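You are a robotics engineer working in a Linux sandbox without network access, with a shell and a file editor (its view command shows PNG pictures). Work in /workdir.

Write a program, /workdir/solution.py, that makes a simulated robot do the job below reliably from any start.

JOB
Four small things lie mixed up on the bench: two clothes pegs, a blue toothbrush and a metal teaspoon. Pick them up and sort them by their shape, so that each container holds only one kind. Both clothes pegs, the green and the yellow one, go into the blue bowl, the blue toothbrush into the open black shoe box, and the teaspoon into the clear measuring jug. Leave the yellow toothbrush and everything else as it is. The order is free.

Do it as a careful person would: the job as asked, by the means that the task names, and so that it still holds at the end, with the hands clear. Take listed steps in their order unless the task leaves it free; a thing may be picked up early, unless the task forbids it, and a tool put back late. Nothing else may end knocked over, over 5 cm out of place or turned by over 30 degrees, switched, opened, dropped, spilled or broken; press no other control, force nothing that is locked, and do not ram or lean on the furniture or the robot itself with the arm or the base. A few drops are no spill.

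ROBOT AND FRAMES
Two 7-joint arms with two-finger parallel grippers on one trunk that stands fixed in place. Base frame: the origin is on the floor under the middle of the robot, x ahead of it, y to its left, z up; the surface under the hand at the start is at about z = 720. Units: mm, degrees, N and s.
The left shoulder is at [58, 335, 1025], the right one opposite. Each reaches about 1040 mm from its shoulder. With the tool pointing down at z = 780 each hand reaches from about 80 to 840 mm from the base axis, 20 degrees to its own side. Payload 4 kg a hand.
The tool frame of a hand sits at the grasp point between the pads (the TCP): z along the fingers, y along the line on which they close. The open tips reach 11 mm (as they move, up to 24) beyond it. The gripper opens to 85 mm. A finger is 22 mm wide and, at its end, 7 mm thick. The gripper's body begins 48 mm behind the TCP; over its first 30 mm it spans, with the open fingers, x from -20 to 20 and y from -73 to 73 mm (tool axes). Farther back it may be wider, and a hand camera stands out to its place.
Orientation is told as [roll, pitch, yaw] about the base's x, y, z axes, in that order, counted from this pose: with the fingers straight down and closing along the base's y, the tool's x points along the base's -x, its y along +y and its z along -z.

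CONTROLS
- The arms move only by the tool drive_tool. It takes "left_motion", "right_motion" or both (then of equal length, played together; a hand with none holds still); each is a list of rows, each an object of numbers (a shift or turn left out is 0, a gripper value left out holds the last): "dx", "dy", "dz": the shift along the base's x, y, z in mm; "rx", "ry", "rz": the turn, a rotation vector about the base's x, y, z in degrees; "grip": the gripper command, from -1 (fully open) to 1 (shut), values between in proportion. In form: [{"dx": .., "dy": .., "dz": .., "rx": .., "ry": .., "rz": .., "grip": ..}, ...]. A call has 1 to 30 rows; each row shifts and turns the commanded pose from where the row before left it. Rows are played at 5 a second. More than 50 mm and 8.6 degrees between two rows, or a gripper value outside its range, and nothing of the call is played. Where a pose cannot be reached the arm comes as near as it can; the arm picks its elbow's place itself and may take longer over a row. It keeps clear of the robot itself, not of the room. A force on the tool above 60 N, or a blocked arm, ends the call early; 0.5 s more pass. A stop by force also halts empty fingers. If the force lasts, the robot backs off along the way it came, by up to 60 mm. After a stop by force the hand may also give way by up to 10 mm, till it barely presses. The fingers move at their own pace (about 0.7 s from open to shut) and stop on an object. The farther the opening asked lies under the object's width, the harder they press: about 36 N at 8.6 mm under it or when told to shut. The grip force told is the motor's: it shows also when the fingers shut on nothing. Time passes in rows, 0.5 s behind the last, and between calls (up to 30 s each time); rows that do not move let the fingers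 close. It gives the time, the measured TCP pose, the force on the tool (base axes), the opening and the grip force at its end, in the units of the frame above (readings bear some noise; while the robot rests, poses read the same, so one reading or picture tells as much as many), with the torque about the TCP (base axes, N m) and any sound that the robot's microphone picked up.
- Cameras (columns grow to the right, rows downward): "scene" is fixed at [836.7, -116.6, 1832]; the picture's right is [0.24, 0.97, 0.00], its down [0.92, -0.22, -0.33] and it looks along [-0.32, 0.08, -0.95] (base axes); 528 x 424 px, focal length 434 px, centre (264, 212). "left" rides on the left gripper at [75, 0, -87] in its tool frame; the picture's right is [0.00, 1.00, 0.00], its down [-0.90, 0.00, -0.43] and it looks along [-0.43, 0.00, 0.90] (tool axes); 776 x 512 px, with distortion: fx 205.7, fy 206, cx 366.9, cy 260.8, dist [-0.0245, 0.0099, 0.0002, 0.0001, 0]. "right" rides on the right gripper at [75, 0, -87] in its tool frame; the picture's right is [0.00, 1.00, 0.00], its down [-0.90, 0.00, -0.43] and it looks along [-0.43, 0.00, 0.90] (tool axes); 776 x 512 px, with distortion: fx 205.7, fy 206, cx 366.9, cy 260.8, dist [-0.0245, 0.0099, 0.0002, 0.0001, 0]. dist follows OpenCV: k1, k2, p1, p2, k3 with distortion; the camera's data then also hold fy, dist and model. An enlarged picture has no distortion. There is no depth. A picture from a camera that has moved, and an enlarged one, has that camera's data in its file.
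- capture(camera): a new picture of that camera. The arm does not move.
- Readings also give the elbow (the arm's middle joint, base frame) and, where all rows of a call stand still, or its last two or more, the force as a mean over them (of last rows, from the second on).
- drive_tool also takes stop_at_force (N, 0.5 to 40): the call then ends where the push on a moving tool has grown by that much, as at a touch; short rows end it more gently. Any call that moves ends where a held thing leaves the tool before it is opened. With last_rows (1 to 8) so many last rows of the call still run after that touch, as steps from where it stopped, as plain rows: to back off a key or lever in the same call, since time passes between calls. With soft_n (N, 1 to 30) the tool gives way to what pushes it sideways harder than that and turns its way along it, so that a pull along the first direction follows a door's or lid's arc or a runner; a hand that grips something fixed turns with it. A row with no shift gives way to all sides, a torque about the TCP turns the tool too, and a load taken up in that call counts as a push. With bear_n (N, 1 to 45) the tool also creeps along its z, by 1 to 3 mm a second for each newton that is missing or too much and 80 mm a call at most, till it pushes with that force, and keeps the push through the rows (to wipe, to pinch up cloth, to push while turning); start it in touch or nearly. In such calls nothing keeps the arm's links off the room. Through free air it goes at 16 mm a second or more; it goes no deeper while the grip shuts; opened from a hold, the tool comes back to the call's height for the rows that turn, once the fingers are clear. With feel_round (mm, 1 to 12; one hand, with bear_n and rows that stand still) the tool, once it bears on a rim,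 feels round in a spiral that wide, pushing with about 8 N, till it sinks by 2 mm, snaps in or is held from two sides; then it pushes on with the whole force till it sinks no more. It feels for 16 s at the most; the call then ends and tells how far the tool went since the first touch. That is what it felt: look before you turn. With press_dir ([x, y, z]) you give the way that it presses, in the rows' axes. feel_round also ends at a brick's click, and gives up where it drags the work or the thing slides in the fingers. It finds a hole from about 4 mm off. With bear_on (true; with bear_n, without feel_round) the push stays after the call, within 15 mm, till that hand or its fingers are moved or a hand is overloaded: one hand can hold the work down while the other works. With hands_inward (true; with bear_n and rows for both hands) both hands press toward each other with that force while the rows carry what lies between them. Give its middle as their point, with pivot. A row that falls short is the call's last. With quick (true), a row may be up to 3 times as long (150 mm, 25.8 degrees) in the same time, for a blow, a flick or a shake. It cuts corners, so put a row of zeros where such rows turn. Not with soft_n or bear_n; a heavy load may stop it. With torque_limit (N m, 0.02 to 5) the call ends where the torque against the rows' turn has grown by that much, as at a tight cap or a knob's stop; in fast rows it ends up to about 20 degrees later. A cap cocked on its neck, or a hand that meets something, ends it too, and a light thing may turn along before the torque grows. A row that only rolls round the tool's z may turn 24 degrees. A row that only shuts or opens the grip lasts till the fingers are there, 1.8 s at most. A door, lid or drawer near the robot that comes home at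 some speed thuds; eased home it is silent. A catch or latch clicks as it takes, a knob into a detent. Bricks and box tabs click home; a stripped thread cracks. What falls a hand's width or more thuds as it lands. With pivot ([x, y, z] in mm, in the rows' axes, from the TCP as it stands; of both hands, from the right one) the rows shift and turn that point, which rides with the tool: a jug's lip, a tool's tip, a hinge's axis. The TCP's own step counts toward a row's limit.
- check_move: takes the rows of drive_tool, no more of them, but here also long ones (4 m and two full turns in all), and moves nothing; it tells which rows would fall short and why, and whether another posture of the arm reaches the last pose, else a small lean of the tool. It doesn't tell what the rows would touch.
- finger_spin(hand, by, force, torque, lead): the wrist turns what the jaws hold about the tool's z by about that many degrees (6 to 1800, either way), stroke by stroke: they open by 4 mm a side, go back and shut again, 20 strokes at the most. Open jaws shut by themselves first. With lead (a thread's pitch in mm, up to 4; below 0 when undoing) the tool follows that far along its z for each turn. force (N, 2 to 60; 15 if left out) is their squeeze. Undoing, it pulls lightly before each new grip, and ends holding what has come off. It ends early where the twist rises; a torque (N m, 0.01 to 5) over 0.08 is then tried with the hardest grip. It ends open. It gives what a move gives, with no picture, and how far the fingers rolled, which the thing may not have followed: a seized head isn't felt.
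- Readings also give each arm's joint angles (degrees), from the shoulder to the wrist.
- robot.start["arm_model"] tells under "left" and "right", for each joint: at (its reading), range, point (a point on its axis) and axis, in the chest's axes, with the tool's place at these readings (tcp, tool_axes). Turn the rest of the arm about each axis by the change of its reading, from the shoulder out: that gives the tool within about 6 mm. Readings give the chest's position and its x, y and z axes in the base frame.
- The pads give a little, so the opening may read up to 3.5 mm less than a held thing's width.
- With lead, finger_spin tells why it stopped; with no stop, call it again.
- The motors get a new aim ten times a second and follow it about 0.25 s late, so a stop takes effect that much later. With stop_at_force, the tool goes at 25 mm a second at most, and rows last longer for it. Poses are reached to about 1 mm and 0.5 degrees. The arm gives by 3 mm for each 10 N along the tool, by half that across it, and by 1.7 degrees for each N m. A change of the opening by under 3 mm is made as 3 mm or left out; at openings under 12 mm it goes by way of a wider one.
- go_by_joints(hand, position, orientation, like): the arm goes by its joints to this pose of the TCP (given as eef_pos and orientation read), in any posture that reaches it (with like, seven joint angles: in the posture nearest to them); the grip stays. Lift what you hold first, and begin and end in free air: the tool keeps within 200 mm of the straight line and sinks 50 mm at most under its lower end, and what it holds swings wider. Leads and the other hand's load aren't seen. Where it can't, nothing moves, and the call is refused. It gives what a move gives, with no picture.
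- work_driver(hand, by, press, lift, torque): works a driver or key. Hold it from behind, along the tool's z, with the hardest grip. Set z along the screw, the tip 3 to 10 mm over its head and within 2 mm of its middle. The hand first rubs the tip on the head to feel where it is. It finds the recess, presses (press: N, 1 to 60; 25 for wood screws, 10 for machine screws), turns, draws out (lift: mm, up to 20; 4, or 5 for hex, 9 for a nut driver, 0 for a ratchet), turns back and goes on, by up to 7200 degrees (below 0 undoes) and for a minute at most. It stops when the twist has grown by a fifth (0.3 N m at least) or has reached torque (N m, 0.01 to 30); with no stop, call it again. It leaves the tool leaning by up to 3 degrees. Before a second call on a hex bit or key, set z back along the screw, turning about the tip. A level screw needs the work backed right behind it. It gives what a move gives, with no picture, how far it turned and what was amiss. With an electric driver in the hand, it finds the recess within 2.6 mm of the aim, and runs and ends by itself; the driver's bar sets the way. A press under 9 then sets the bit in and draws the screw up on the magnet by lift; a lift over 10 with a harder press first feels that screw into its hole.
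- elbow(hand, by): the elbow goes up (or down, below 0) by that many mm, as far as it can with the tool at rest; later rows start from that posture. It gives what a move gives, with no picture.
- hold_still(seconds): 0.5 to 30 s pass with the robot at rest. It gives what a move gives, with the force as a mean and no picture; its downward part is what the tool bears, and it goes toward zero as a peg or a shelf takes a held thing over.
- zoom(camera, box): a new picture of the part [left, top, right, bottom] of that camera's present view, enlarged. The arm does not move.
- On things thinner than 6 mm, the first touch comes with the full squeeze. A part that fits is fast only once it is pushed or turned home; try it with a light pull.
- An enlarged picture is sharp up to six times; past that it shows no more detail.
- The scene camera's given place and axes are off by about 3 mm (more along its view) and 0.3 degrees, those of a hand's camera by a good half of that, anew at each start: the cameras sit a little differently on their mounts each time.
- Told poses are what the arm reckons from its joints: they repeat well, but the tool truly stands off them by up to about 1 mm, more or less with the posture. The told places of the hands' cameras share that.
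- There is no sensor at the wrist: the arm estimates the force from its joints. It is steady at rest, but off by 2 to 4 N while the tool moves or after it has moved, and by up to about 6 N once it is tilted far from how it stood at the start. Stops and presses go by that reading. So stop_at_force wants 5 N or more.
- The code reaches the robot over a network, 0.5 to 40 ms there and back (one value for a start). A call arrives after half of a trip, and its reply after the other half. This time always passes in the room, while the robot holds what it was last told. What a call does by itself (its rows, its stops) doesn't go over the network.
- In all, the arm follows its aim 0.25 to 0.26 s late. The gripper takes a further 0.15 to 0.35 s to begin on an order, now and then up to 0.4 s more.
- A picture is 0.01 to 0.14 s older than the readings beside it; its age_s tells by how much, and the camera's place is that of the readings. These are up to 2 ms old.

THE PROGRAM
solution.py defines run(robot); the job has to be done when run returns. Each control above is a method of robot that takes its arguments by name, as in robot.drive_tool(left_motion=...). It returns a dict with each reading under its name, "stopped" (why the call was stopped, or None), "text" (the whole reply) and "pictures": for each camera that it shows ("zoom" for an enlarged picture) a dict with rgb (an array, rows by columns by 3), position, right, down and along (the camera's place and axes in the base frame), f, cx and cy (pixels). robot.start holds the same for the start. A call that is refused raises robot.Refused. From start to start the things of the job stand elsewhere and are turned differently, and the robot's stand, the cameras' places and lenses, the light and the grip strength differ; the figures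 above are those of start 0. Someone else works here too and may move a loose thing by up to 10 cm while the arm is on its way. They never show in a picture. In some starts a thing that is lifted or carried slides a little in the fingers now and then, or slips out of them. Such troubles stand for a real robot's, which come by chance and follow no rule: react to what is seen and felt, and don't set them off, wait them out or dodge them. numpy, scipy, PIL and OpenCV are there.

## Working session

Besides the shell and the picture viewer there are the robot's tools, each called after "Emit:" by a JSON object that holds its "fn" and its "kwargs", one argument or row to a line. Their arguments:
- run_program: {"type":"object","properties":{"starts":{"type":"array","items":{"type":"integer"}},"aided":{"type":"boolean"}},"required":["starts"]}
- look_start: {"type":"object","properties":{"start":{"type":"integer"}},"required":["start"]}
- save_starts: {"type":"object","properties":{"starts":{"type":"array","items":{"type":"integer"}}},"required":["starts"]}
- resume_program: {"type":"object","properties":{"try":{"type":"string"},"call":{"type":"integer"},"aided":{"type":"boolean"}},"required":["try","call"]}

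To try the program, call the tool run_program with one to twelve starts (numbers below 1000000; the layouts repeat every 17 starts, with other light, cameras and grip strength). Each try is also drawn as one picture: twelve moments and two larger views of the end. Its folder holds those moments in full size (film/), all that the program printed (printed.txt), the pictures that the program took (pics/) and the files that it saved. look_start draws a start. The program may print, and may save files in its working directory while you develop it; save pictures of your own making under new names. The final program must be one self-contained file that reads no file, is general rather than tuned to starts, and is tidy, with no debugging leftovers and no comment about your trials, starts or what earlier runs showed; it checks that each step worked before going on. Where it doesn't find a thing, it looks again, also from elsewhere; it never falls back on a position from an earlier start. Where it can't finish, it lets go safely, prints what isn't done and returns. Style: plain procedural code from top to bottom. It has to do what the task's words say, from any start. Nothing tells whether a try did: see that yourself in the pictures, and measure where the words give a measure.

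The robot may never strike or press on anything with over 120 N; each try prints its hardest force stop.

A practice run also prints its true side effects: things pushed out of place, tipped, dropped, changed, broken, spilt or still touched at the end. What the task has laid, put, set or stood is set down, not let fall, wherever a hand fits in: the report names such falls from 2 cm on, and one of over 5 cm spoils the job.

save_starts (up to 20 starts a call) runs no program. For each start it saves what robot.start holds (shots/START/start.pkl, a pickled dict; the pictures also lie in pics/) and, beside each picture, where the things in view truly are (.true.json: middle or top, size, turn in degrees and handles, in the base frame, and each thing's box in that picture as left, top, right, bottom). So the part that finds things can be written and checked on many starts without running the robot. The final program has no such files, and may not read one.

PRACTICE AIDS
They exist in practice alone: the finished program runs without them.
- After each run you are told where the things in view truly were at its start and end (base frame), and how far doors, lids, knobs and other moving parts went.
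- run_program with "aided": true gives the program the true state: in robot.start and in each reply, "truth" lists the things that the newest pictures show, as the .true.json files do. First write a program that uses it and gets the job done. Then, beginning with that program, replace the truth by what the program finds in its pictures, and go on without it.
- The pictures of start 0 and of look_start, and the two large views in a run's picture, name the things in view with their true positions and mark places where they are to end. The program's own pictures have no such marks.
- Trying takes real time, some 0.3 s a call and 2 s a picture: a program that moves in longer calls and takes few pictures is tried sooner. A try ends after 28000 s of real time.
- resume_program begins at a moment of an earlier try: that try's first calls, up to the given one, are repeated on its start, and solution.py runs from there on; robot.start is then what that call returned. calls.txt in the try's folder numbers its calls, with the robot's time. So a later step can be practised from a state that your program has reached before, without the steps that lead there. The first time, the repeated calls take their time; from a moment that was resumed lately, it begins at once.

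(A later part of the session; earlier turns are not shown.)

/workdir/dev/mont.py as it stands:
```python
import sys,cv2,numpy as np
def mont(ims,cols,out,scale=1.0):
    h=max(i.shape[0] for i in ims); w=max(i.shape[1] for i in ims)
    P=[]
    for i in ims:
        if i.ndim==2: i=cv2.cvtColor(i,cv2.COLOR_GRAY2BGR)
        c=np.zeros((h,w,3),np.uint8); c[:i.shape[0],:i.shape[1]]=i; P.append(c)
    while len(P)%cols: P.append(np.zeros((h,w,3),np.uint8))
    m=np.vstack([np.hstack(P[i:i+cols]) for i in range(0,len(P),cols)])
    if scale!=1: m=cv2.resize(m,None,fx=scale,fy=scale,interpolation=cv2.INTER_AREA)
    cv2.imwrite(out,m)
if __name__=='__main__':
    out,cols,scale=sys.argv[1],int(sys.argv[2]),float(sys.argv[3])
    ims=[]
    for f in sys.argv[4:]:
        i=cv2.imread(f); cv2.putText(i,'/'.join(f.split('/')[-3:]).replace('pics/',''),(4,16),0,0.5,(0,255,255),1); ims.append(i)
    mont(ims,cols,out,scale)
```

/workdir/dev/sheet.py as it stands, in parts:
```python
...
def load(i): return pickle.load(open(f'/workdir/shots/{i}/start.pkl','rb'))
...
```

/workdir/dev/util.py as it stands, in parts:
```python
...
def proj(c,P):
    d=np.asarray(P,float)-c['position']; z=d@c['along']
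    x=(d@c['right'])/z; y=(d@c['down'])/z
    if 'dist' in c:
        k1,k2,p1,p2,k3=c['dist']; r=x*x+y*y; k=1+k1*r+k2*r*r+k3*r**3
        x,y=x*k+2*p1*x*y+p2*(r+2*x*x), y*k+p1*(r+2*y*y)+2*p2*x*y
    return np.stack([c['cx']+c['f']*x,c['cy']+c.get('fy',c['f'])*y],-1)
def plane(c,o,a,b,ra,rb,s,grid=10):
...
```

Emit:
{"fn": "run_program", "kwargs": {
  "starts": [17,18,19,20,21,22,23,24,25],
  "aided": true
}}

```text
start 17: the program ran to its end; ended at 29 s after 27 calls; force stops 0; side effects: none; picture: runs/005_start17/film.png
truly, at the start (base frame, mm): clothes peg middle [429.0, 240.0, 725.0], turned 67.0 degrees; rinsing bowl middle [644.0, 263.0, 762.0], turned 7.0 degrees; clothes peg middle [530.0, 142.0, 725.0], turned -169.0 degrees; spare toothbrush middle [438.0, 49.0, 728.0], turned -74.0 degrees; shoe box middle [735.0, -29.0, 778.0], turned 98.0 degrees; teaspoon middle [521.0, 8.0, 727.0], turned 85.0 degrees; measuring jug middle [438.0, -316.0, 792.0], turned -70.0 degrees; peg arm middle [438.0, 244.0, 725.0], turned to -0.0 degrees (shut 0.0, open 13.0); peg arm middle [522.0, 147.0, 725.0], turned to -0.0 degrees (shut 0.0, open 13.0)
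truly, at the end (base frame, mm): clothes peg middle [429.0, 240.0, 725.0], turned 67.0 degrees; rinsing bowl middle [644.0, 263.0, 762.0], turned 7.0 degrees; clothes peg middle [530.0, 142.0, 725.0], turned -169.0 degrees; spare toothbrush middle [438.0, 49.0, 728.0], turned -74.0 degrees; shoe box middle [735.0, -29.0, 778.0], turned 98.0 degrees; teaspoon middle [521.0, 8.0, 727.0], turned 85.0 degrees; measuring jug middle [438.0, -316.0, 792.0], turned -70.0 degrees
truly, parts that move: peg arm turns from 0 (shut) to 13 (open) degrees: -0 at the start, -0 to -0 on the way, -0 at the end; peg arm turns from 0 (shut) to 13 (open) degrees: -0 at the start, -0 to -0 on the way, -0 at the end; desk fan vanes turns from 0 (shut) to 180 (open) degrees: 0 at the start, 0 to 0 on the way, 0 at the end

start 18: the program ran to its end; ended at 28 s after 27 calls; force stops 0; side effects: none; picture: runs/005_start18/film.png
truly, at the start (base frame, mm): clothes peg middle [471.0, 249.0, 725.0], turned 87.0 degrees; rinsing bowl middle [578.0, 300.0, 762.0], turned 2.0 degrees; clothes peg middle [606.0, 86.0, 725.0], turned 172.0 degrees; spare toothbrush middle [355.0, -11.0, 728.0], turned 105.0 degrees; shoe box middle [670.0, -40.0, 778.0], turned 0.0 degrees; teaspoon middle [390.0, -137.0, 727.0], turned -3.0 degrees; measuring jug middle [409.0, -317.0, 792.0], turned 112.0 degrees
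truly, at the end (base frame, mm): clothes peg middle [471.0, 249.0, 725.0], turned 87.0 degrees; rinsing bowl middle [578.0, 300.0, 762.0], turned 2.0 degrees; clothes peg middle [606.0, 86.0, 725.0], turned 172.0 degrees; spare toothbrush middle [355.0, -11.0, 728.0], turned 105.0 degrees; shoe box middle [670.0, -40.0, 778.0], turned 0.0 degrees; teaspoon middle [390.0, -137.0, 727.0], turned -3.0 degrees; measuring jug middle [409.0, -317.0, 792.0], turned 112.0 degrees
truly, parts that move: peg arm turns from 0 (shut) to 13 (open) degrees: -0 at the start, -0 to -0 on the way, -0 at the end; peg arm turns from 0 (shut) to 13 (open) degrees: -0 at the start, -0 to -0 on the way, -0 at the end; peg arm turns from 0 (shut) to 13 (open) degrees: -0 at the start, -0 to -0 on the way, -0 at the end; desk fan vanes turns from 0 (shut) to 180 (open) degrees: 0 at the start, 0 to 0 on the way, 0 at the end

start 19: the program ran to its end; ended at 32 s after 27 calls; force stops 0; side effects: none; picture: runs/005_start19/film.png
truly, at the start (base frame, mm): clothes peg middle [474.0, 67.0, 725.0], turned -177.0 degrees; rinsing bowl middle [510.0, 292.0, 762.0], turned 54.0 degrees; clothes peg middle [333.0, 92.0, 725.0], turned -116.0 degrees; spare toothbrush middle [306.0, -123.0, 728.0], turned -118.0 degrees; shoe box middle [620.0, -90.0, 778.0], turned 0.0 degrees; teaspoon middle [391.0, -160.0, 727.0], turned -85.0 degrees; measuring jug middle [335.0, -488.0, 792.0], turned -158.0 degrees; peg arm middle [467.0, 73.0, 725.0], turned to -0.0 degrees (shut 0.0, open 13.0); peg arm middle [324.0, 88.0, 725.0], turned to -0.0 degrees (shut 0.0, open 13.0); wire drying stand middle [638.0, -435.0, 784.0], turned -90.0 degrees
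truly, at the end (base frame, mm): clothes peg middle [474.0, 67.0, 725.0], turned -177.0 degrees; rinsing bowl middle [510.0, 292.0, 762.0], turned 54.0 degrees; clothes peg middle [333.0, 92.0, 725.0], turned -116.0 degrees; spare toothbrush middle [306.0, -123.0, 728.0], turned -118.0 degrees; shoe box middle [620.0, -90.0, 778.0], turned 0.0 degrees; teaspoon middle [391.0, -160.0, 727.0], turned -85.0 degrees; measuring jug middle [335.0, -488.0, 792.0], turned -158.0 degrees
truly, parts that move: peg arm turns from 0 (shut) to 13 (open) degrees: -0 at the start, -0 to -0 on the way, -0 at the end; peg arm turns from 0 (shut) to 13 (open) degrees: -0 at the start, -0 to -0 on the way, -0 at the end; peg arm turns from 0 (shut) to 13 (open) degrees: -0 at the start, -0 to -0 on the way, -0 at the end; desk fan vanes turns from 0 (shut) to 180 (open) degrees: 0 at the start, 0 to 0 on the way, 0 at the end; desk fan speed dial turns from 0 (shut) to 120 (open) degrees: 0 at the start, 0 to 0 on the way, 0 at the end

start 20: the program ran to its end; ended at 30 s after 27 calls; force stops 0; side effects: none; picture: runs/005_start20/film.png
truly, at the start (base frame, mm): clothes peg middle [360.0, 237.0, 725.0], turned -111.0 degrees; rinsing bowl middle [554.0, 321.0, 762.0], turned -60.0 degrees; clothes peg middle [541.0, 140.0, 725.0], turned 139.0 degrees; spare toothbrush middle [364.0, 125.0, 728.0], turned -39.0 degrees; shoe box middle [670.0, -40.0, 778.0], turned 0.0 degrees; teaspoon middle [366.0, -78.0, 727.0], turned 62.0 degrees; measuring jug middle [428.0, -457.0, 792.0], turned -155.0 degrees; peg arm middle [351.0, 233.0, 725.0], turned to -0.0 degrees (shut 0.0, open 13.0); peg arm middle [540.0, 150.0, 725.0], turned to -0.0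 degrees (shut 0.0, open 13.0); wire drying stand middle [688.0, -385.0, 784.0], turned -90.0 degrees
truly, at the end (base frame, mm): clothes peg middle [360.0, 237.0, 725.0], turned -111.0 degrees; rinsing bowl middle [554.0, 321.0, 762.0], turned -60.0 degrees; clothes peg middle [541.0, 140.0, 725.0], turned 139.0 degrees; spare toothbrush middle [364.0, 125.0, 728.0], turned -39.0 degrees; shoe box middle [670.0, -40.0, 778.0], turned 0.0 degrees; teaspoon middle [366.0, -78.0, 727.0], turned 62.0 degrees; measuring jug middle [428.0, -457.0, 792.0], turned -155.0 degrees
truly, parts that move: peg arm turns from 0 (shut) to 13 (open) degrees: -0 at the start, -0 to -0 on the way, -0 at the end; peg arm turns from 0 (shut) to 13 (open) degrees: -0 at the start, -0 to -0 on the way, -0 at the end; peg arm turns from 0 (shut) to 13 (open) degrees: -0 at the start, -0 to -0 on the way, -0 at the end; desk fan vanes turns from 0 (shut) to 180 (open) degrees: 0 at the start, 0 to 0 on the way, 0 at the end; desk fan speed dial turns from 0 (shut) to 120 (open) degrees: 0 at the start, 0 to 0 on the way, 0 at the end

start 21: the program ran to its end; ended at 28 s after 27 calls; force stops 0; side effects: none; picture: runs/005_start21/film.png
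truly, at the start (base frame, mm): clothes peg middle [383.0, -108.0, 725.0], turned -90.0 degrees; rinsing bowl middle [433.0, 266.0, 762.0], turned 84.0 degrees; clothes peg middle [422.0, -19.0, 725.0], turned 155.0 degrees; spare toothbrush middle [326.0, 69.0, 728.0], turned -89.0 degrees; shoe box middle [670.0, -40.0, 778.0], turned 0.0 degrees; teaspoon middle [608.0, 97.0, 727.0], turned 174.0 degrees; measuring jug middle [419.0, -333.0, 792.0], turned 25.0 degrees; peg arm middle [418.0, -10.0, 725.0], turned to -0.0 degrees (shut 0.0, open 13.0); peg arm middle [377.0, -115.0, 725.0], turned to -0.0 degrees (shut 0.0, open 13.0)
truly, at the end (base frame, mm): clothes peg middle [383.0, -108.0, 725.0], turned -90.0 degrees; rinsing bowl middle [433.0, 266.0, 762.0], turned 84.0 degrees; clothes peg middle [422.0, -19.0, 725.0], turned 155.0 degrees; spare toothbrush middle [326.0, 69.0, 728.0], turned -89.0 degrees; shoe box middle [670.0, -40.0, 778.0], turned 0.0 degrees; teaspoon middle [608.0, 97.0, 727.0], turned 174.0 degrees; measuring jug middle [419.0, -333.0, 792.0], turned 25.0 degrees
truly, parts that move: peg arm turns from 0 (shut) to 13 (open) degrees: -0 at the start, -0 to -0 on the way, -0 at the end; peg arm turns from 0 (shut) to 13 (open) degrees: -0 at the start, -0 to -0 on the way, -0 at the end; peg arm turns from 0 (shut) to 13 (open) degrees: -0 at the start, -0 to -0 on the way, -0 at the end; desk fan vanes turns from 0 (shut) to 180 (open) degrees: 0 at the start, 0 to 0 on the way, 0 at the end

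start 22: the program ran to its end; ended at 30 s after 27 calls; force stops 0; side effects: none; picture: runs/005_start22/film.png
truly, at the start (base frame, mm): clothes peg middle [554.0, 163.0, 725.0], turned -3.0 degrees; rinsing bowl middle [609.0, 351.0, 762.0], turned -161.0 degrees; clothes peg middle [328.0, 246.0, 725.0], turned -87.0 degrees; spare toothbrush middle [433.0, 121.0, 728.0], turned -56.0 degrees; shoe box middle [670.0, 10.0, 778.0], turned 0.0 degrees; teaspoon middle [464.0, -182.0, 727.0], turned 17.0 degrees; measuring jug middle [418.0, -374.0, 792.0], turned 25.0 degrees; peg arm middle [322.0, 239.0, 725.0], turned to -0.0 degrees (shut 0.0, open 13.0)
truly, at the end (base frame, mm): clothes peg middle [554.0, 163.0, 725.0], turned -3.0 degrees; rinsing bowl middle [609.0, 351.0, 762.0], turned -161.0 degrees; clothes peg middle [328.0, 246.0, 725.0], turned -87.0 degrees; spare toothbrush middle [433.0, 121.0, 728.0], turned -56.0 degrees; shoe box middle [670.0, 10.0, 778.0], turned 0.0 degrees; teaspoon middle [464.0, -182.0, 727.0], turned 17.0 degrees; measuring jug middle [418.0, -374.0, 792.0], turned 25.0 degrees; peg arm middle [322.0, 239.0, 725.0], turned to -0.0 degrees (shut 0.0, open 13.0)
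truly, parts that move: peg arm turns from 0 (shut) to 13 (open) degrees: -0 at the start, -0 to -0 on the way, -0 at the end; peg arm turns from 0 (shut) to 13 (open) degrees: -0 at the start, -0 to -0 on the way, -0 at the end; peg arm turns from 0 (shut) to 13 (open) degrees: -0 at the start, -0 to -0 on the way, -0 at the end; desk fan speed dial turns from 0 (shut) to 120 (open) degrees: 0 at the start, 0 to 0 on the way, 0 at the end; desk fan vanes turns from 0 (shut) to 180 (open) degrees: 0 at the start, 0 to 0 on the way, 0 at the end

start 23: the program ran to its end; ended at 32 s after 27 calls; force stops 0; side effects: none; picture: runs/005_start23/film.png
truly, at the start (base frame, mm): clothes peg middle [430.0, 225.0, 725.0], turned 2.0 degrees; rinsing bowl middle [545.0, 470.0, 762.0], turned 178.0 degrees; clothes peg middle [655.0, 168.0, 725.0], turned -20.0 degrees; spare toothbrush middle [360.0, 19.0, 728.0], turned 78.0 degrees; shoe box middle [670.0, 10.0, 778.0], turned 0.0 degrees; teaspoon middle [422.0, -5.0, 727.0], turned -85.0 degrees; measuring jug middle [397.0, -186.0, 792.0], turned -4.0 degrees; wire drying stand middle [688.0, -335.0, 784.0], turned -90.0 degrees; peg arm middle [437.0, 219.0, 725.0], turned to -0.0 degrees (shut 0.0, open 13.0)
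truly, at the end (base frame, mm): clothes peg middle [430.0, 225.0, 725.0], turned 2.0 degrees; rinsing bowl middle [545.0, 470.0, 762.0], turned 178.0 degrees; clothes peg middle [655.0, 168.0, 725.0], turned -20.0 degrees; spare toothbrush middle [360.0, 19.0, 728.0], turned 78.0 degrees; shoe box middle [670.0, 10.0, 778.0], turned 0.0 degrees; teaspoon middle [422.0, -5.0, 727.0], turned -85.0 degrees; measuring jug middle [397.0, -186.0, 792.0], turned -4.0 degrees
truly, parts that move: peg arm turns from 0 (shut) to 13 (open) degrees: -0 at the start, -0 to -0 on the way, -0 at the end; peg arm turns from 0 (shut) to 13 (open) degrees: -0 at the start, -0 to -0 on the way, -0 at the end; peg arm turns from 0 (shut) to 13 (open) degrees: -0 at the start, -0 to -0 on the way, -0 at the end

start 24: the program ran to its end; ended at 33 s after 27 calls; force stops 0; side effects: none; picture: runs/005_start24/film.png
truly, at the start (base frame, mm): clothes peg middle [426.0, 235.0, 725.0], turned -119.0 degrees; rinsing bowl middle [562.0, 402.0, 762.0], turned -33.0 degrees; clothes peg middle [501.0, 157.0, 725.0], turned -73.0 degrees; spare toothbrush middle [407.0, -137.0, 728.0], turned 57.0 degrees; shoe box middle [720.0, -40.0, 778.0], turned 0.0 degrees; teaspoon middle [447.0, 81.0, 727.0], turned 8.0 degrees; measuring jug middle [464.0, -394.0, 792.0], turned 127.0 degrees; peg arm middle [417.0, 232.0, 725.0], turned to -0.0 degrees (shut 0.0, open 13.0); peg arm middle [497.0, 148.0, 725.0], turned to -0.0 degrees (shut 0.0, open 13.0)
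truly, at the end (base frame, mm): clothes peg middle [426.0, 235.0, 725.0], turned -119.0 degrees; rinsing bowl middle [562.0, 402.0, 762.0], turned -33.0 degrees; clothes peg middle [501.0, 157.0, 725.0], turned -73.0 degrees; spare toothbrush middle [407.0, -137.0, 728.0], turned 57.0 degrees; shoe box middle [720.0, -40.0, 778.0], turned 0.0 degrees; teaspoon middle [447.0, 81.0, 727.0], turned 8.0 degrees; measuring jug middle [464.0, -394.0, 792.0], turned 127.0 degrees
truly, parts that move: peg arm turns from 0 (shut) to 13 (open) degrees: -0 at the start, -0 to -0 on the way, -0 at the end; peg arm turns from 0 (shut) to 13 (open) degrees: -0 at the start, -0 to -0 on the way, -0 at the end; desk fan vanes turns from 0 (shut) to 180 (open) degrees: 0 at the start, 0 to 0 on the way, 0 at the end; desk fan speed dial turns from 0 (shut) to 120 (open) degrees: 0 at the start, 0 to 0 on the way, 0 at the end

start 25: the program ran to its end; ended at 31 s after 27 calls; force stops 0; side effects: none; picture: runs/005_start25/film.png
truly, at the start (base frame, mm): clothes peg middle [588.0, 66.0, 725.0], turned -87.0 degrees; rinsing bowl middle [508.0, 378.0, 762.0], turned 98.0 degrees; clothes peg middle [540.0, 55.0, 725.0], turned -75.0 degrees; spare toothbrush middle [316.0, -108.0, 728.0], turned -91.0 degrees; shoe box middle [670.0, -90.0, 778.0], turned 0.0 degrees; teaspoon middle [445.0, -247.0, 727.0], turned 25.0 degrees; measuring jug middle [376.0, -429.0, 792.0], turned 166.0 degrees; peg arm middle [536.0, 46.0, 725.0], turned to -0.0 degrees (shut 0.0, open 13.0); peg arm middle [582.0, 59.0, 725.0], turned to -0.0 degrees (shut 0.0, open 13.0)
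truly, at the end (base frame, mm): clothes peg middle [588.0, 66.0, 725.0], turned -87.0 degrees; rinsing bowl middle [508.0, 378.0, 762.0], turned 98.0 degrees; clothes peg middle [540.0, 55.0, 725.0], turned -75.0 degrees; spare toothbrush middle [316.0, -108.0, 728.0], turned -91.0 degrees; shoe box middle [670.0, -90.0, 778.0], turned 0.0 degrees; teaspoon middle [445.0, -247.0, 727.0], turned 25.0 degrees; measuring jug middle [376.0, -429.0, 792.0], turned 166.0 degrees
truly, parts that move: peg arm turns from 0 (shut) to 13 (open) degrees: -0 at the start, -0 to -0 on the way, -0 at the end; peg arm turns from 0 (shut) to 13 (open) degrees: -0 at the start, -0 to -0 on the way, -0 at the end; desk fan vanes turns from 0 (shut) to 180 (open) degrees: 0 at the start, 0 to 0 on the way, 0 at the end
```

Emit:
{"fn": "run_program", "kwargs": {
  "starts": [26,27,28,29,30,31,32,33],
  "aided": true
}}

```text
start 26: the program ran to its end; ended at 31 s after 27 calls; force stops 0; side effects: none; picture: runs/006_start26/film.png
truly, at the start (base frame, mm): clothes peg middle [458.0, 209.0, 725.0], turned 22.0 degrees; rinsing bowl middle [678.0, 370.0, 762.0], turned -178.0 degrees; clothes peg middle [396.0, 162.0, 725.0], turned -105.0 degrees; spare toothbrush middle [432.0, -103.0, 728.0], turned -87.0 degrees; shoe box middle [720.0, -40.0, 778.0], turned 0.0 degrees; teaspoon middle [464.0, 41.0, 727.0], turned -166.0 degrees; measuring jug middle [464.0, -486.0, 792.0], turned 117.0 degrees; peg arm middle [467.0, 205.0, 725.0], turned to -0.0 degrees (shut 0.0, open 13.0); peg arm middle [388.0, 157.0, 725.0], turned to -0.0 degrees (shut 0.0, open 13.0)
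truly, at the end (base frame, mm): clothes peg middle [458.0, 209.0, 725.0], turned 22.0 degrees; rinsing bowl middle [678.0, 370.0, 762.0], turned -178.0 degrees; clothes peg middle [396.0, 162.0, 725.0], turned -105.0 degrees; spare toothbrush middle [432.0, -103.0, 728.0], turned -87.0 degrees; shoe box middle [720.0, -40.0, 778.0], turned 0.0 degrees; teaspoon middle [464.0, 41.0, 727.0], turned -166.0 degrees; measuring jug middle [464.0, -486.0, 792.0], turned 117.0 degrees
truly, parts that move: peg arm turns from 0 (shut) to 13 (open) degrees: -0 at the start, -0 to -0 on the way, -0 at the end; peg arm turns from 0 (shut) to 13 (open) degrees: -0 at the start, -0 to -0 on the way, -0 at the end; peg arm turns from 0 (shut) to 13 (open) degrees: -0 at the start, -0 to -0 on the way, -0 at the end; desk fan vanes turns from 0 (shut) to 180 (open) degrees: 0 at the start, 0 to 0 on the way, 0 at the end; desk fan speed dial turns from 0 (shut) to 120 (open) degrees: 0 at the start, 0 to 0 on the way, 0 at the end

start 27: the program ran to its end; ended at 32 s after 27 calls; force stops 0; side effects: none; picture: runs/006_start27/film.png
truly, at the start (base frame, mm): clothes peg middle [565.0, 146.0, 725.0], turned 34.0 degrees; rinsing bowl middle [487.0, 313.0, 762.0], turned 104.0 degrees; clothes peg middle [283.0, 129.0, 725.0], turned -66.0 degrees; spare toothbrush middle [286.0, -177.0, 728.0], turned -99.0 degrees; shoe box middle [620.0, -40.0, 778.0], turned 0.0 degrees; teaspoon middle [345.0, -3.0, 727.0], turned 16.0 degrees; measuring jug middle [402.0, -453.0, 792.0], turned -76.0 degrees; peg arm middle [574.0, 144.0, 725.0], turned to -0.0 degrees (shut 0.0, open 13.0); peg arm middle [280.0, 120.0, 725.0], turned to -0.0 degrees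 (shut 0.0, open 13.0); wire drying stand middle [638.0, -385.0, 784.0], turned -90.0 degrees
truly, at the end (base frame, mm): clothes peg middle [565.0, 146.0, 725.0], turned 34.0 degrees; rinsing bowl middle [487.0, 313.0, 762.0], turned 104.0 degrees; clothes peg middle [283.0, 129.0, 725.0], turned -66.0 degrees; spare toothbrush middle [286.0, -177.0, 728.0], turned -99.0 degrees; shoe box middle [620.0, -40.0, 778.0], turned 0.0 degrees; teaspoon middle [345.0, -3.0, 727.0], turned 16.0 degrees; measuring jug middle [402.0, -453.0, 792.0], turned -76.0 degrees; desk fan vanes middle [660.0, -643.0, 985.0], turned to 0.0 degrees (shut 0.0, open 180.0)
truly, parts that move: peg arm turns from 0 (shut) to 13 (open) degrees: -0 at the start, -0 to -0 on the way, -0 at the end; peg arm turns from 0 (shut) to 13 (open) degrees: -0 at the start, -0 to -0 on the way, -0 at the end; desk fan vanes turns from 0 (shut) to 180 (open) degrees: 0 at the start, 0 to 0 on the way, 0 at the end; peg arm turns from 0 (shut) to 13 (open) degrees: -0 at the start, -0 to -0 on the way, -0 at the end; desk fan speed dial turns from 0 (shut) to 120 (open) degrees: 0 at the start, 0 to 0 on the way, 0 at the end

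start 28: the program ran to its end; ended at 28 s after 27 calls; force stops 0; side effects: none; picture: runs/006_start28/film.png
truly, at the start (base frame, mm): clothes peg middle [416.0, 302.0, 725.0], turned -17.0 degrees; rinsing bowl middle [603.0, 248.0, 762.0], turned 164.0 degrees; clothes peg middle [445.0, 159.0, 725.0], turned 171.0 degrees; spare toothbrush middle [359.0, 41.0, 728.0], turned -124.0 degrees; shoe box middle [670.0, -40.0, 778.0], turned 0.0 degrees; teaspoon middle [462.0, -217.0, 727.0], turned -10.0 degrees; measuring jug middle [380.0, -420.0, 792.0], turned -83.0 degrees; peg arm middle [439.0, 166.0, 725.0], turned to -0.0 degrees (shut 0.0, open 13.0); peg arm middle [421.0, 294.0, 725.0], turned to -0.0 degrees (shut 0.0, open 13.0)
truly, at the end (base frame, mm): clothes peg middle [416.0, 302.0, 725.0], turned -17.0 degrees; rinsing bowl middle [603.0, 248.0, 762.0], turned 164.0 degrees; clothes peg middle [445.0, 159.0, 725.0], turned 171.0 degrees; spare toothbrush middle [359.0, 41.0, 728.0], turned -124.0 degrees; shoe box middle [670.0, -40.0, 778.0], turned 0.0 degrees; teaspoon middle [462.0, -217.0, 727.0], turned -10.0 degrees; measuring jug middle [380.0, -420.0, 792.0], turned -83.0 degrees; peg arm middle [421.0, 294.0, 725.0], turned to -0.0 degrees (shut 0.0, open 13.0)
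truly, parts that move: peg arm turns from 0 (shut) to 13 (open) degrees: -0 at the start, -0 to -0 on the way, -0 at the end; peg arm turns from 0 (shut) to 13 (open) degrees: -0 at the start, -0 to -0 on the way, -0 at the end; peg arm turns from 0 (shut) to 13 (open) degrees: -0 at the start, -0 to -0 on the way, -0 at the end; desk fan speed dial turns from 0 (shut) to 120 (open) degrees: 0 at the start, 0 to 0 on the way, 0 at the end; desk fan vanes turns from 0 (shut) to 180 (open) degrees: 0 at the start, 0 to 0 on the way, 0 at the end

start 29: the program ran to its end; ended at 29 s after 27 calls; force stops 0; side effects: none; picture: runs/006_start29/film.png
truly, at the start (base frame, mm): clothes peg middle [591.0, 204.0, 725.0], turned -162.0 degrees; rinsing bowl middle [412.0, 371.0, 762.0], turned -85.0 degrees; clothes peg middle [589.0, 128.0, 725.0], turned 144.0 degrees; spare toothbrush middle [362.0, -32.0, 728.0], turned 71.0 degrees; shoe box middle [670.0, -40.0, 778.0], turned 0.0 degrees; teaspoon middle [453.0, -106.0, 727.0], turned 82.0 degrees; measuring jug middle [389.0, -510.0, 792.0], turned -122.0 degrees; peg arm middle [582.0, 208.0, 725.0], turned to -0.0 degrees (shut 0.0, open 13.0); peg arm middle [587.0, 138.0, 725.0], turned to -0.0 degrees (shut 0.0, open 13.0)
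truly, at the end (base frame, mm): clothes peg middle [591.0, 204.0, 725.0], turned -162.0 degrees; rinsing bowl middle [412.0, 371.0, 762.0], turned -85.0 degrees; clothes peg middle [589.0, 128.0, 725.0], turned 144.0 degrees; spare toothbrush middle [362.0, -32.0, 728.0], turned 71.0 degrees; shoe box middle [670.0, -40.0, 778.0], turned 0.0 degrees; teaspoon middle [453.0, -106.0, 727.0], turned 82.0 degrees; measuring jug middle [389.0, -510.0, 792.0], turned -122.0 degrees
truly, parts that move: peg arm turns from 0 (shut) to 13 (open) degrees: -0 at the start, -0 to -0 on the way, -0 at the end; peg arm turns from 0 (shut) to 13 (open) degrees: -0 at the start, -0 to -0 on the way, -0 at the end; desk fan vanes turns from 0 (shut) to 180 (open) degrees: 0 at the start, 0 to 0 on the way, 0 at the end; desk fan speed dial turns from 0 (shut) to 120 (open) degrees: 0 at the start, 0 to 0 on the way, 0 at the end

start 30: the program ran to its end; ended at 27 s after 27 calls; force stops 0; side effects: none; picture: runs/006_start30/film.png
truly, at the start (base frame, mm): clothes peg middle [335.0, 240.0, 725.0], turned -13.0 degrees; rinsing bowl middle [503.0, 363.0, 762.0], turned -166.0 degrees; clothes peg middle [612.0, 120.0, 725.0], turned 159.0 degrees; spare toothbrush middle [383.0, 98.0, 728.0], turned -94.0 degrees; shoe box middle [670.0, -40.0, 778.0], turned 0.0 degrees; teaspoon middle [404.0, -82.0, 727.0], turned -98.0 degrees; measuring jug middle [403.0, -401.0, 792.0], turned 122.0 degrees
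truly, at the end (base frame, mm): clothes peg middle [335.0, 240.0, 725.0], turned -13.0 degrees; rinsing bowl middle [503.0, 363.0, 762.0], turned -166.0 degrees; clothes peg middle [612.0, 120.0, 725.0], turned 159.0 degrees; spare toothbrush middle [383.0, 98.0, 728.0], turned -94.0 degrees; shoe box middle [670.0, -40.0, 778.0], turned 0.0 degrees; teaspoon middle [404.0, -82.0, 727.0], turned -98.0 degrees; measuring jug middle [403.0, -401.0, 792.0], turned 122.0 degrees
truly, parts that move: peg arm turns from 0 (shut) to 13 (open) degrees: -0 at the start, -0 to -0 on the way, -0 at the end; peg arm turns from 0 (shut) to 13 (open) degrees: -0 at the start, -0 to -0 on the way, -0 at the end; peg arm turns from 0 (shut) to 13 (open) degrees: -0 at the start, -0 to -0 on the way, -0 at the end; desk fan vanes turns from 0 (shut) to 180 (open) degrees: 0 at the start, 0 to 0 on the way, 0 at the end; desk fan speed dial turns from 0 (shut) to 120 (open) degrees: 0 at the start, 0 to 0 on the way, 0 at the end

start 31: the program ran to its end; ended at 26 s after 27 calls; force stops 0; side effects: none; picture: runs/006_start31/film.png
truly, at the start (base frame, mm): clothes peg middle [379.0, 298.0, 725.0], turned -99.0 degrees; rinsing bowl middle [552.0, 139.0, 762.0], turned -3.0 degrees; clothes peg middle [404.0, 109.0, 725.0], turned -57.0 degrees; spare toothbrush middle [300.0, 17.0, 728.0], turned -74.0 degrees; shoe box middle [620.0, -90.0, 778.0], turned 0.0 degrees; teaspoon middle [387.0, -160.0, 727.0], turned 94.0 degrees; measuring jug middle [333.0, -524.0, 792.0], turned 146.0 degrees; wire drying stand middle [638.0, -435.0, 784.0], turned -90.0 degrees
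truly, at the end (base frame, mm): clothes peg middle [379.0, 298.0, 725.0], turned -99.0 degrees; rinsing bowl middle [552.0, 139.0, 762.0], turned -3.0 degrees; clothes peg middle [404.0, 109.0, 725.0], turned -57.0 degrees; spare toothbrush middle [300.0, 17.0, 728.0], turned -74.0 degrees; shoe box middle [620.0, -90.0, 778.0], turned 0.0 degrees; teaspoon middle [387.0, -160.0, 727.0], turned 94.0 degrees; measuring jug middle [333.0, -524.0, 792.0], turned 146.0 degrees; peg arm middle [372.0, 292.0, 725.0], turned to -0.0 degrees (shut 0.0, open 13.0)
truly, parts that move: peg arm turns from 0 (shut) to 13 (open) degrees: -0 at the start, -0 to -0 on the way, -0 at the end; peg arm turns from 0 (shut) to 13 (open) degrees: -0 at the start, -0 to -0 on the way, -0 at the end; peg arm turns from 0 (shut) to 13 (open) degrees: -0 at the start, -0 to -0 on the way, -0 at the end; desk fan vanes turns from 0 (shut) to 180 (open) degrees: 0 at the start, 0 to 0 on the way, 0 at the end; desk fan speed dial turns from 0 (shut) to 120 (open) degrees: 0 at the start, 0 to 0 on the way, 0 at the end

start 32: the program ran to its end; ended at 28 s after 27 calls; force stops 0; side effects: none; picture: runs/006_start32/film.png
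truly, at the start (base frame, mm): clothes peg middle [547.0, 58.0, 725.0], turned 142.0 degrees; rinsing bowl middle [408.0, 328.0, 762.0], turned -32.0 degrees; clothes peg middle [380.0, 115.0, 725.0], turned -115.0 degrees; spare toothbrush middle [320.0, 27.0, 728.0], turned 88.0 degrees; shoe box middle [670.0, -90.0, 778.0], turned 0.0 degrees; teaspoon middle [402.0, -139.0, 727.0], turned -14.0 degrees; measuring jug middle [438.0, -515.0, 792.0], turned -109.0 degrees; peg arm middle [371.0, 111.0, 725.0], turned to -0.0 degrees (shut 0.0, open 13.0); peg arm middle [545.0, 68.0, 725.0], turned to -0.0 degrees (shut 0.0, open 13.0)
truly, at the end (base frame, mm): clothes peg middle [547.0, 58.0, 725.0], turned 142.0 degrees; rinsing bowl middle [408.0, 328.0, 762.0], turned -32.0 degrees; clothes peg middle [380.0, 115.0, 725.0], turned -115.0 degrees; spare toothbrush middle [320.0, 27.0, 728.0], turned 88.0 degrees; shoe box middle [670.0, -90.0, 778.0], turned 0.0 degrees; teaspoon middle [402.0, -139.0, 727.0], turned -14.0 degrees; measuring jug middle [438.0, -515.0, 792.0], turned -109.0 degrees
truly, parts that move: peg arm turns from 0 (shut) to 13 (open) degrees: -0 at the start, -0 to -0 on the way, -0 at the end; peg arm turns from 0 (shut) to 13 (open) degrees: -0 at the start, -0 to -0 on the way, -0 at the end; peg arm turns from 0 (shut) to 13 (open) degrees: -0 at the start, -0 to -0 on the way, -0 at the end; desk fan vanes turns from 0 (shut) to 180 (open) degrees: 0 at the start, 0 to 0 on the way, 0 at the end; desk fan speed dial turns from 0 (shut) to 120 (open) degrees: 0 at the start, 0 to 0 on the way, 0 at the end

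start 33: the program ran to its end; ended at 29 s after 27 calls; force stops 0; side effects: none; picture: runs/006_start33/film.png
truly, at the start (base frame, mm): clothes peg middle [431.0, 334.0, 725.0], turned 178.0 degrees; rinsing bowl middle [579.0, 186.0, 762.0], turned -99.0 degrees; clothes peg middle [323.0, 106.0, 725.0], turned 116.0 degrees; spare toothbrush middle [340.0, -85.0, 728.0], turned -89.0 degrees; shoe box middle [670.0, -40.0, 778.0], turned 0.0 degrees; teaspoon middle [407.0, -17.0, 727.0], turned 61.0 degrees; measuring jug middle [440.0, -374.0, 792.0], turned -13.0 degrees; peg arm middle [424.0, 341.0, 725.0], turned to -0.0 degrees (shut 0.0, open 13.0); peg arm middle [326.0, 115.0, 725.0], turned to -0.0 degrees (shut 0.0, open 13.0); wire drying stand middle [688.0, -385.0, 784.0], turned -90.0 degrees
truly, at the end (base frame, mm): clothes peg middle [431.0, 334.0, 725.0], turned 178.0 degrees; rinsing bowl middle [579.0, 186.0, 762.0], turned -99.0 degrees; clothes peg middle [323.0, 106.0, 725.0], turned 116.0 degrees; spare toothbrush middle [340.0, -85.0, 728.0], turned -89.0 degrees; shoe box middle [670.0, -40.0, 778.0], turned 0.0 degrees; teaspoon middle [407.0, -17.0, 727.0], turned 61.0 degrees; measuring jug middle [440.0, -374.0, 792.0], turned -13.0 degrees; peg arm middle [424.0, 341.0, 725.0], turned to -0.0 degrees (shut 0.0, open 13.0)
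truly, parts that move: peg arm turns from 0 (shut) to 13 (open) degrees: -0 at the start, -0 to -0 on the way, -0 at the end; peg arm turns from 0 (shut) to 13 (open) degrees: -0 at the start, -0 to -0 on the way, -0 at the end; peg arm turns from 0 (shut) to 13 (open) degrees: -0 at the start, -0 to -0 on the way, -0 at the end; desk fan vanes turns from 0 (shut) to 180 (open) degrees: 0 at the start, 0 to 0 on the way, 0 at the end; desk fan speed dial turns from 0 (shut) to 120 (open) degrees: 0 at the start, 0 to 0 on the way, 0 at the end
```

```bash
cd /workdir; ls runs/005_start17; du -sh runs; df -h . | tail -1; cd dev; python3 -c "
from util import *
D=[pickle.load(open(f,'rb')) for f in sorted(glob.glob('../runs/00[56]*/data.pkl'))]
print(len(D))
ims=[]
for d in D:
    c=[c for c in d['close'] if c['name']=='teaspoon'][0]
    t=c['want']; a=np.radians(t['yaw']); u=np.array([np.cos(a),np.sin(a),0]); v=np.array([-u[1],u[0],0])
    ims.append(plane(c['pics'][0],t['centre'],u,v,(-95,95),(-45,45),2,0))
mont(ims,4,'a.png')
"
```

```text
calls.txt
data.pkl
film
film.png
pics
printed.txt
solution.py
525M	runs
/dev/vda        252G  2.0G   80G   3% /
17
```

View /workdir/dev/a.png

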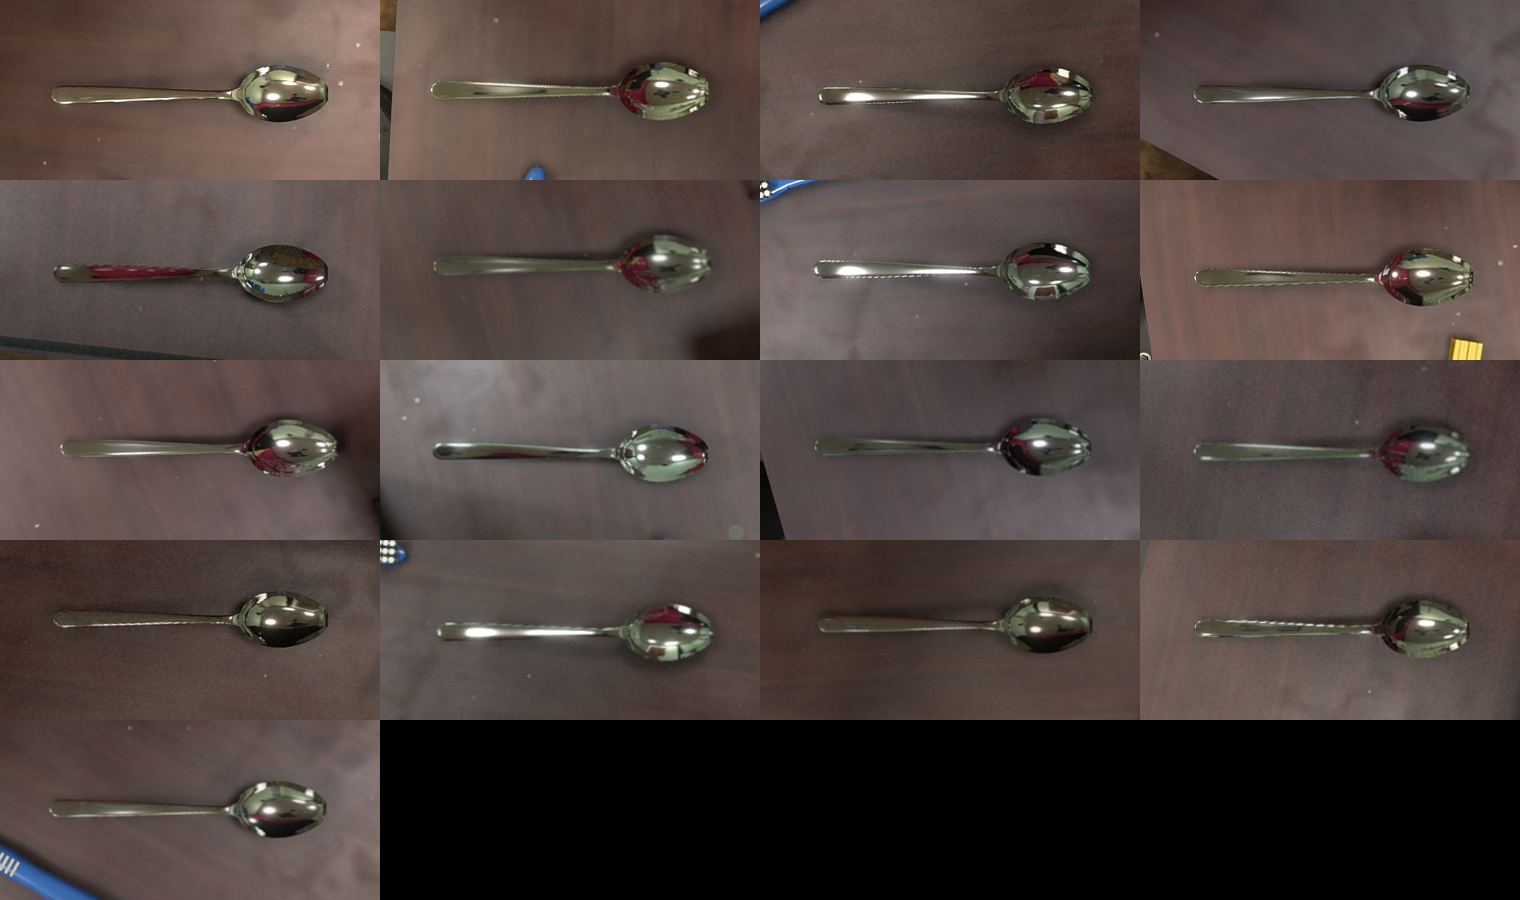

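```bash
cd /workdir/dev; cat > p0.py <<'E'
from util import *
def data(): return [pickle.load(open(f,'rb')) for f in sorted(glob.glob('/workdir/runs/00[56]*/data.pkl'))]
def top(pics,z,x0,x1,y0,y1,res):
    X,Y=np.meshgrid(np.arange(x0,x1,res),np.arange(y0,y1,res),indexing='ij')
    P=np.stack([X,Y,np.full(X.shape,z)],-1); out=np.zeros(X.shape+(3,),np.float32); ok=np.zeros(X.shape,bool)
    for c in pics:
        uv=proj(c,P).astype(np.float32); H,W=c['rgb'].shape[:2]
        m=(uv[...,0]>-.6)&(uv[...,0]<W-.4)&(uv[...,1]>-.6)&(uv[...,1]<H-.4)&~ok
        out[m]=cv2.remap(c['rgb'],uv[...,0],uv[...,1],cv2.INTER_LINEAR,borderMode=cv2.BORDER_REPLICATE)[m]; ok|=m
    return out,ok
if __name__=='__main__':
    D=data(); ims=[]
    for i in (0,4,8,10,12,13):
        im,ok=top(D[i]['scene'],720,200,950,-720,620,2.)
        L=np.log(cv2.GaussianBlur(im,(0,0),0.8)+6); ref=np.median(L[50:250,150:550].reshape(-1,3),0); print(np.exp(ref)-6)
        L-=ref; rg=L[...,0]-L[...,1]; gb=L[...,1]-L[...,2]
        ims+= [im[...,::-1].astype(np.uint8),np.clip(128-rg*400,0,255).astype(np.uint8),np.clip(128+gb*200,0,255).astype(np.uint8)]
    mont(ims,3,'a.png',0.8)
E
python3 p0.py
```

```text
[88.8849   72.713425 62.973457]
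[88.12649 78.01981 71.41209]
[112.66486   92.965416  87.34431 ]
[85.46059 76.35462 65.3559 ]
[92.70342  80.37401  74.961784]
[96.6807  81.3627  71.96168]
```

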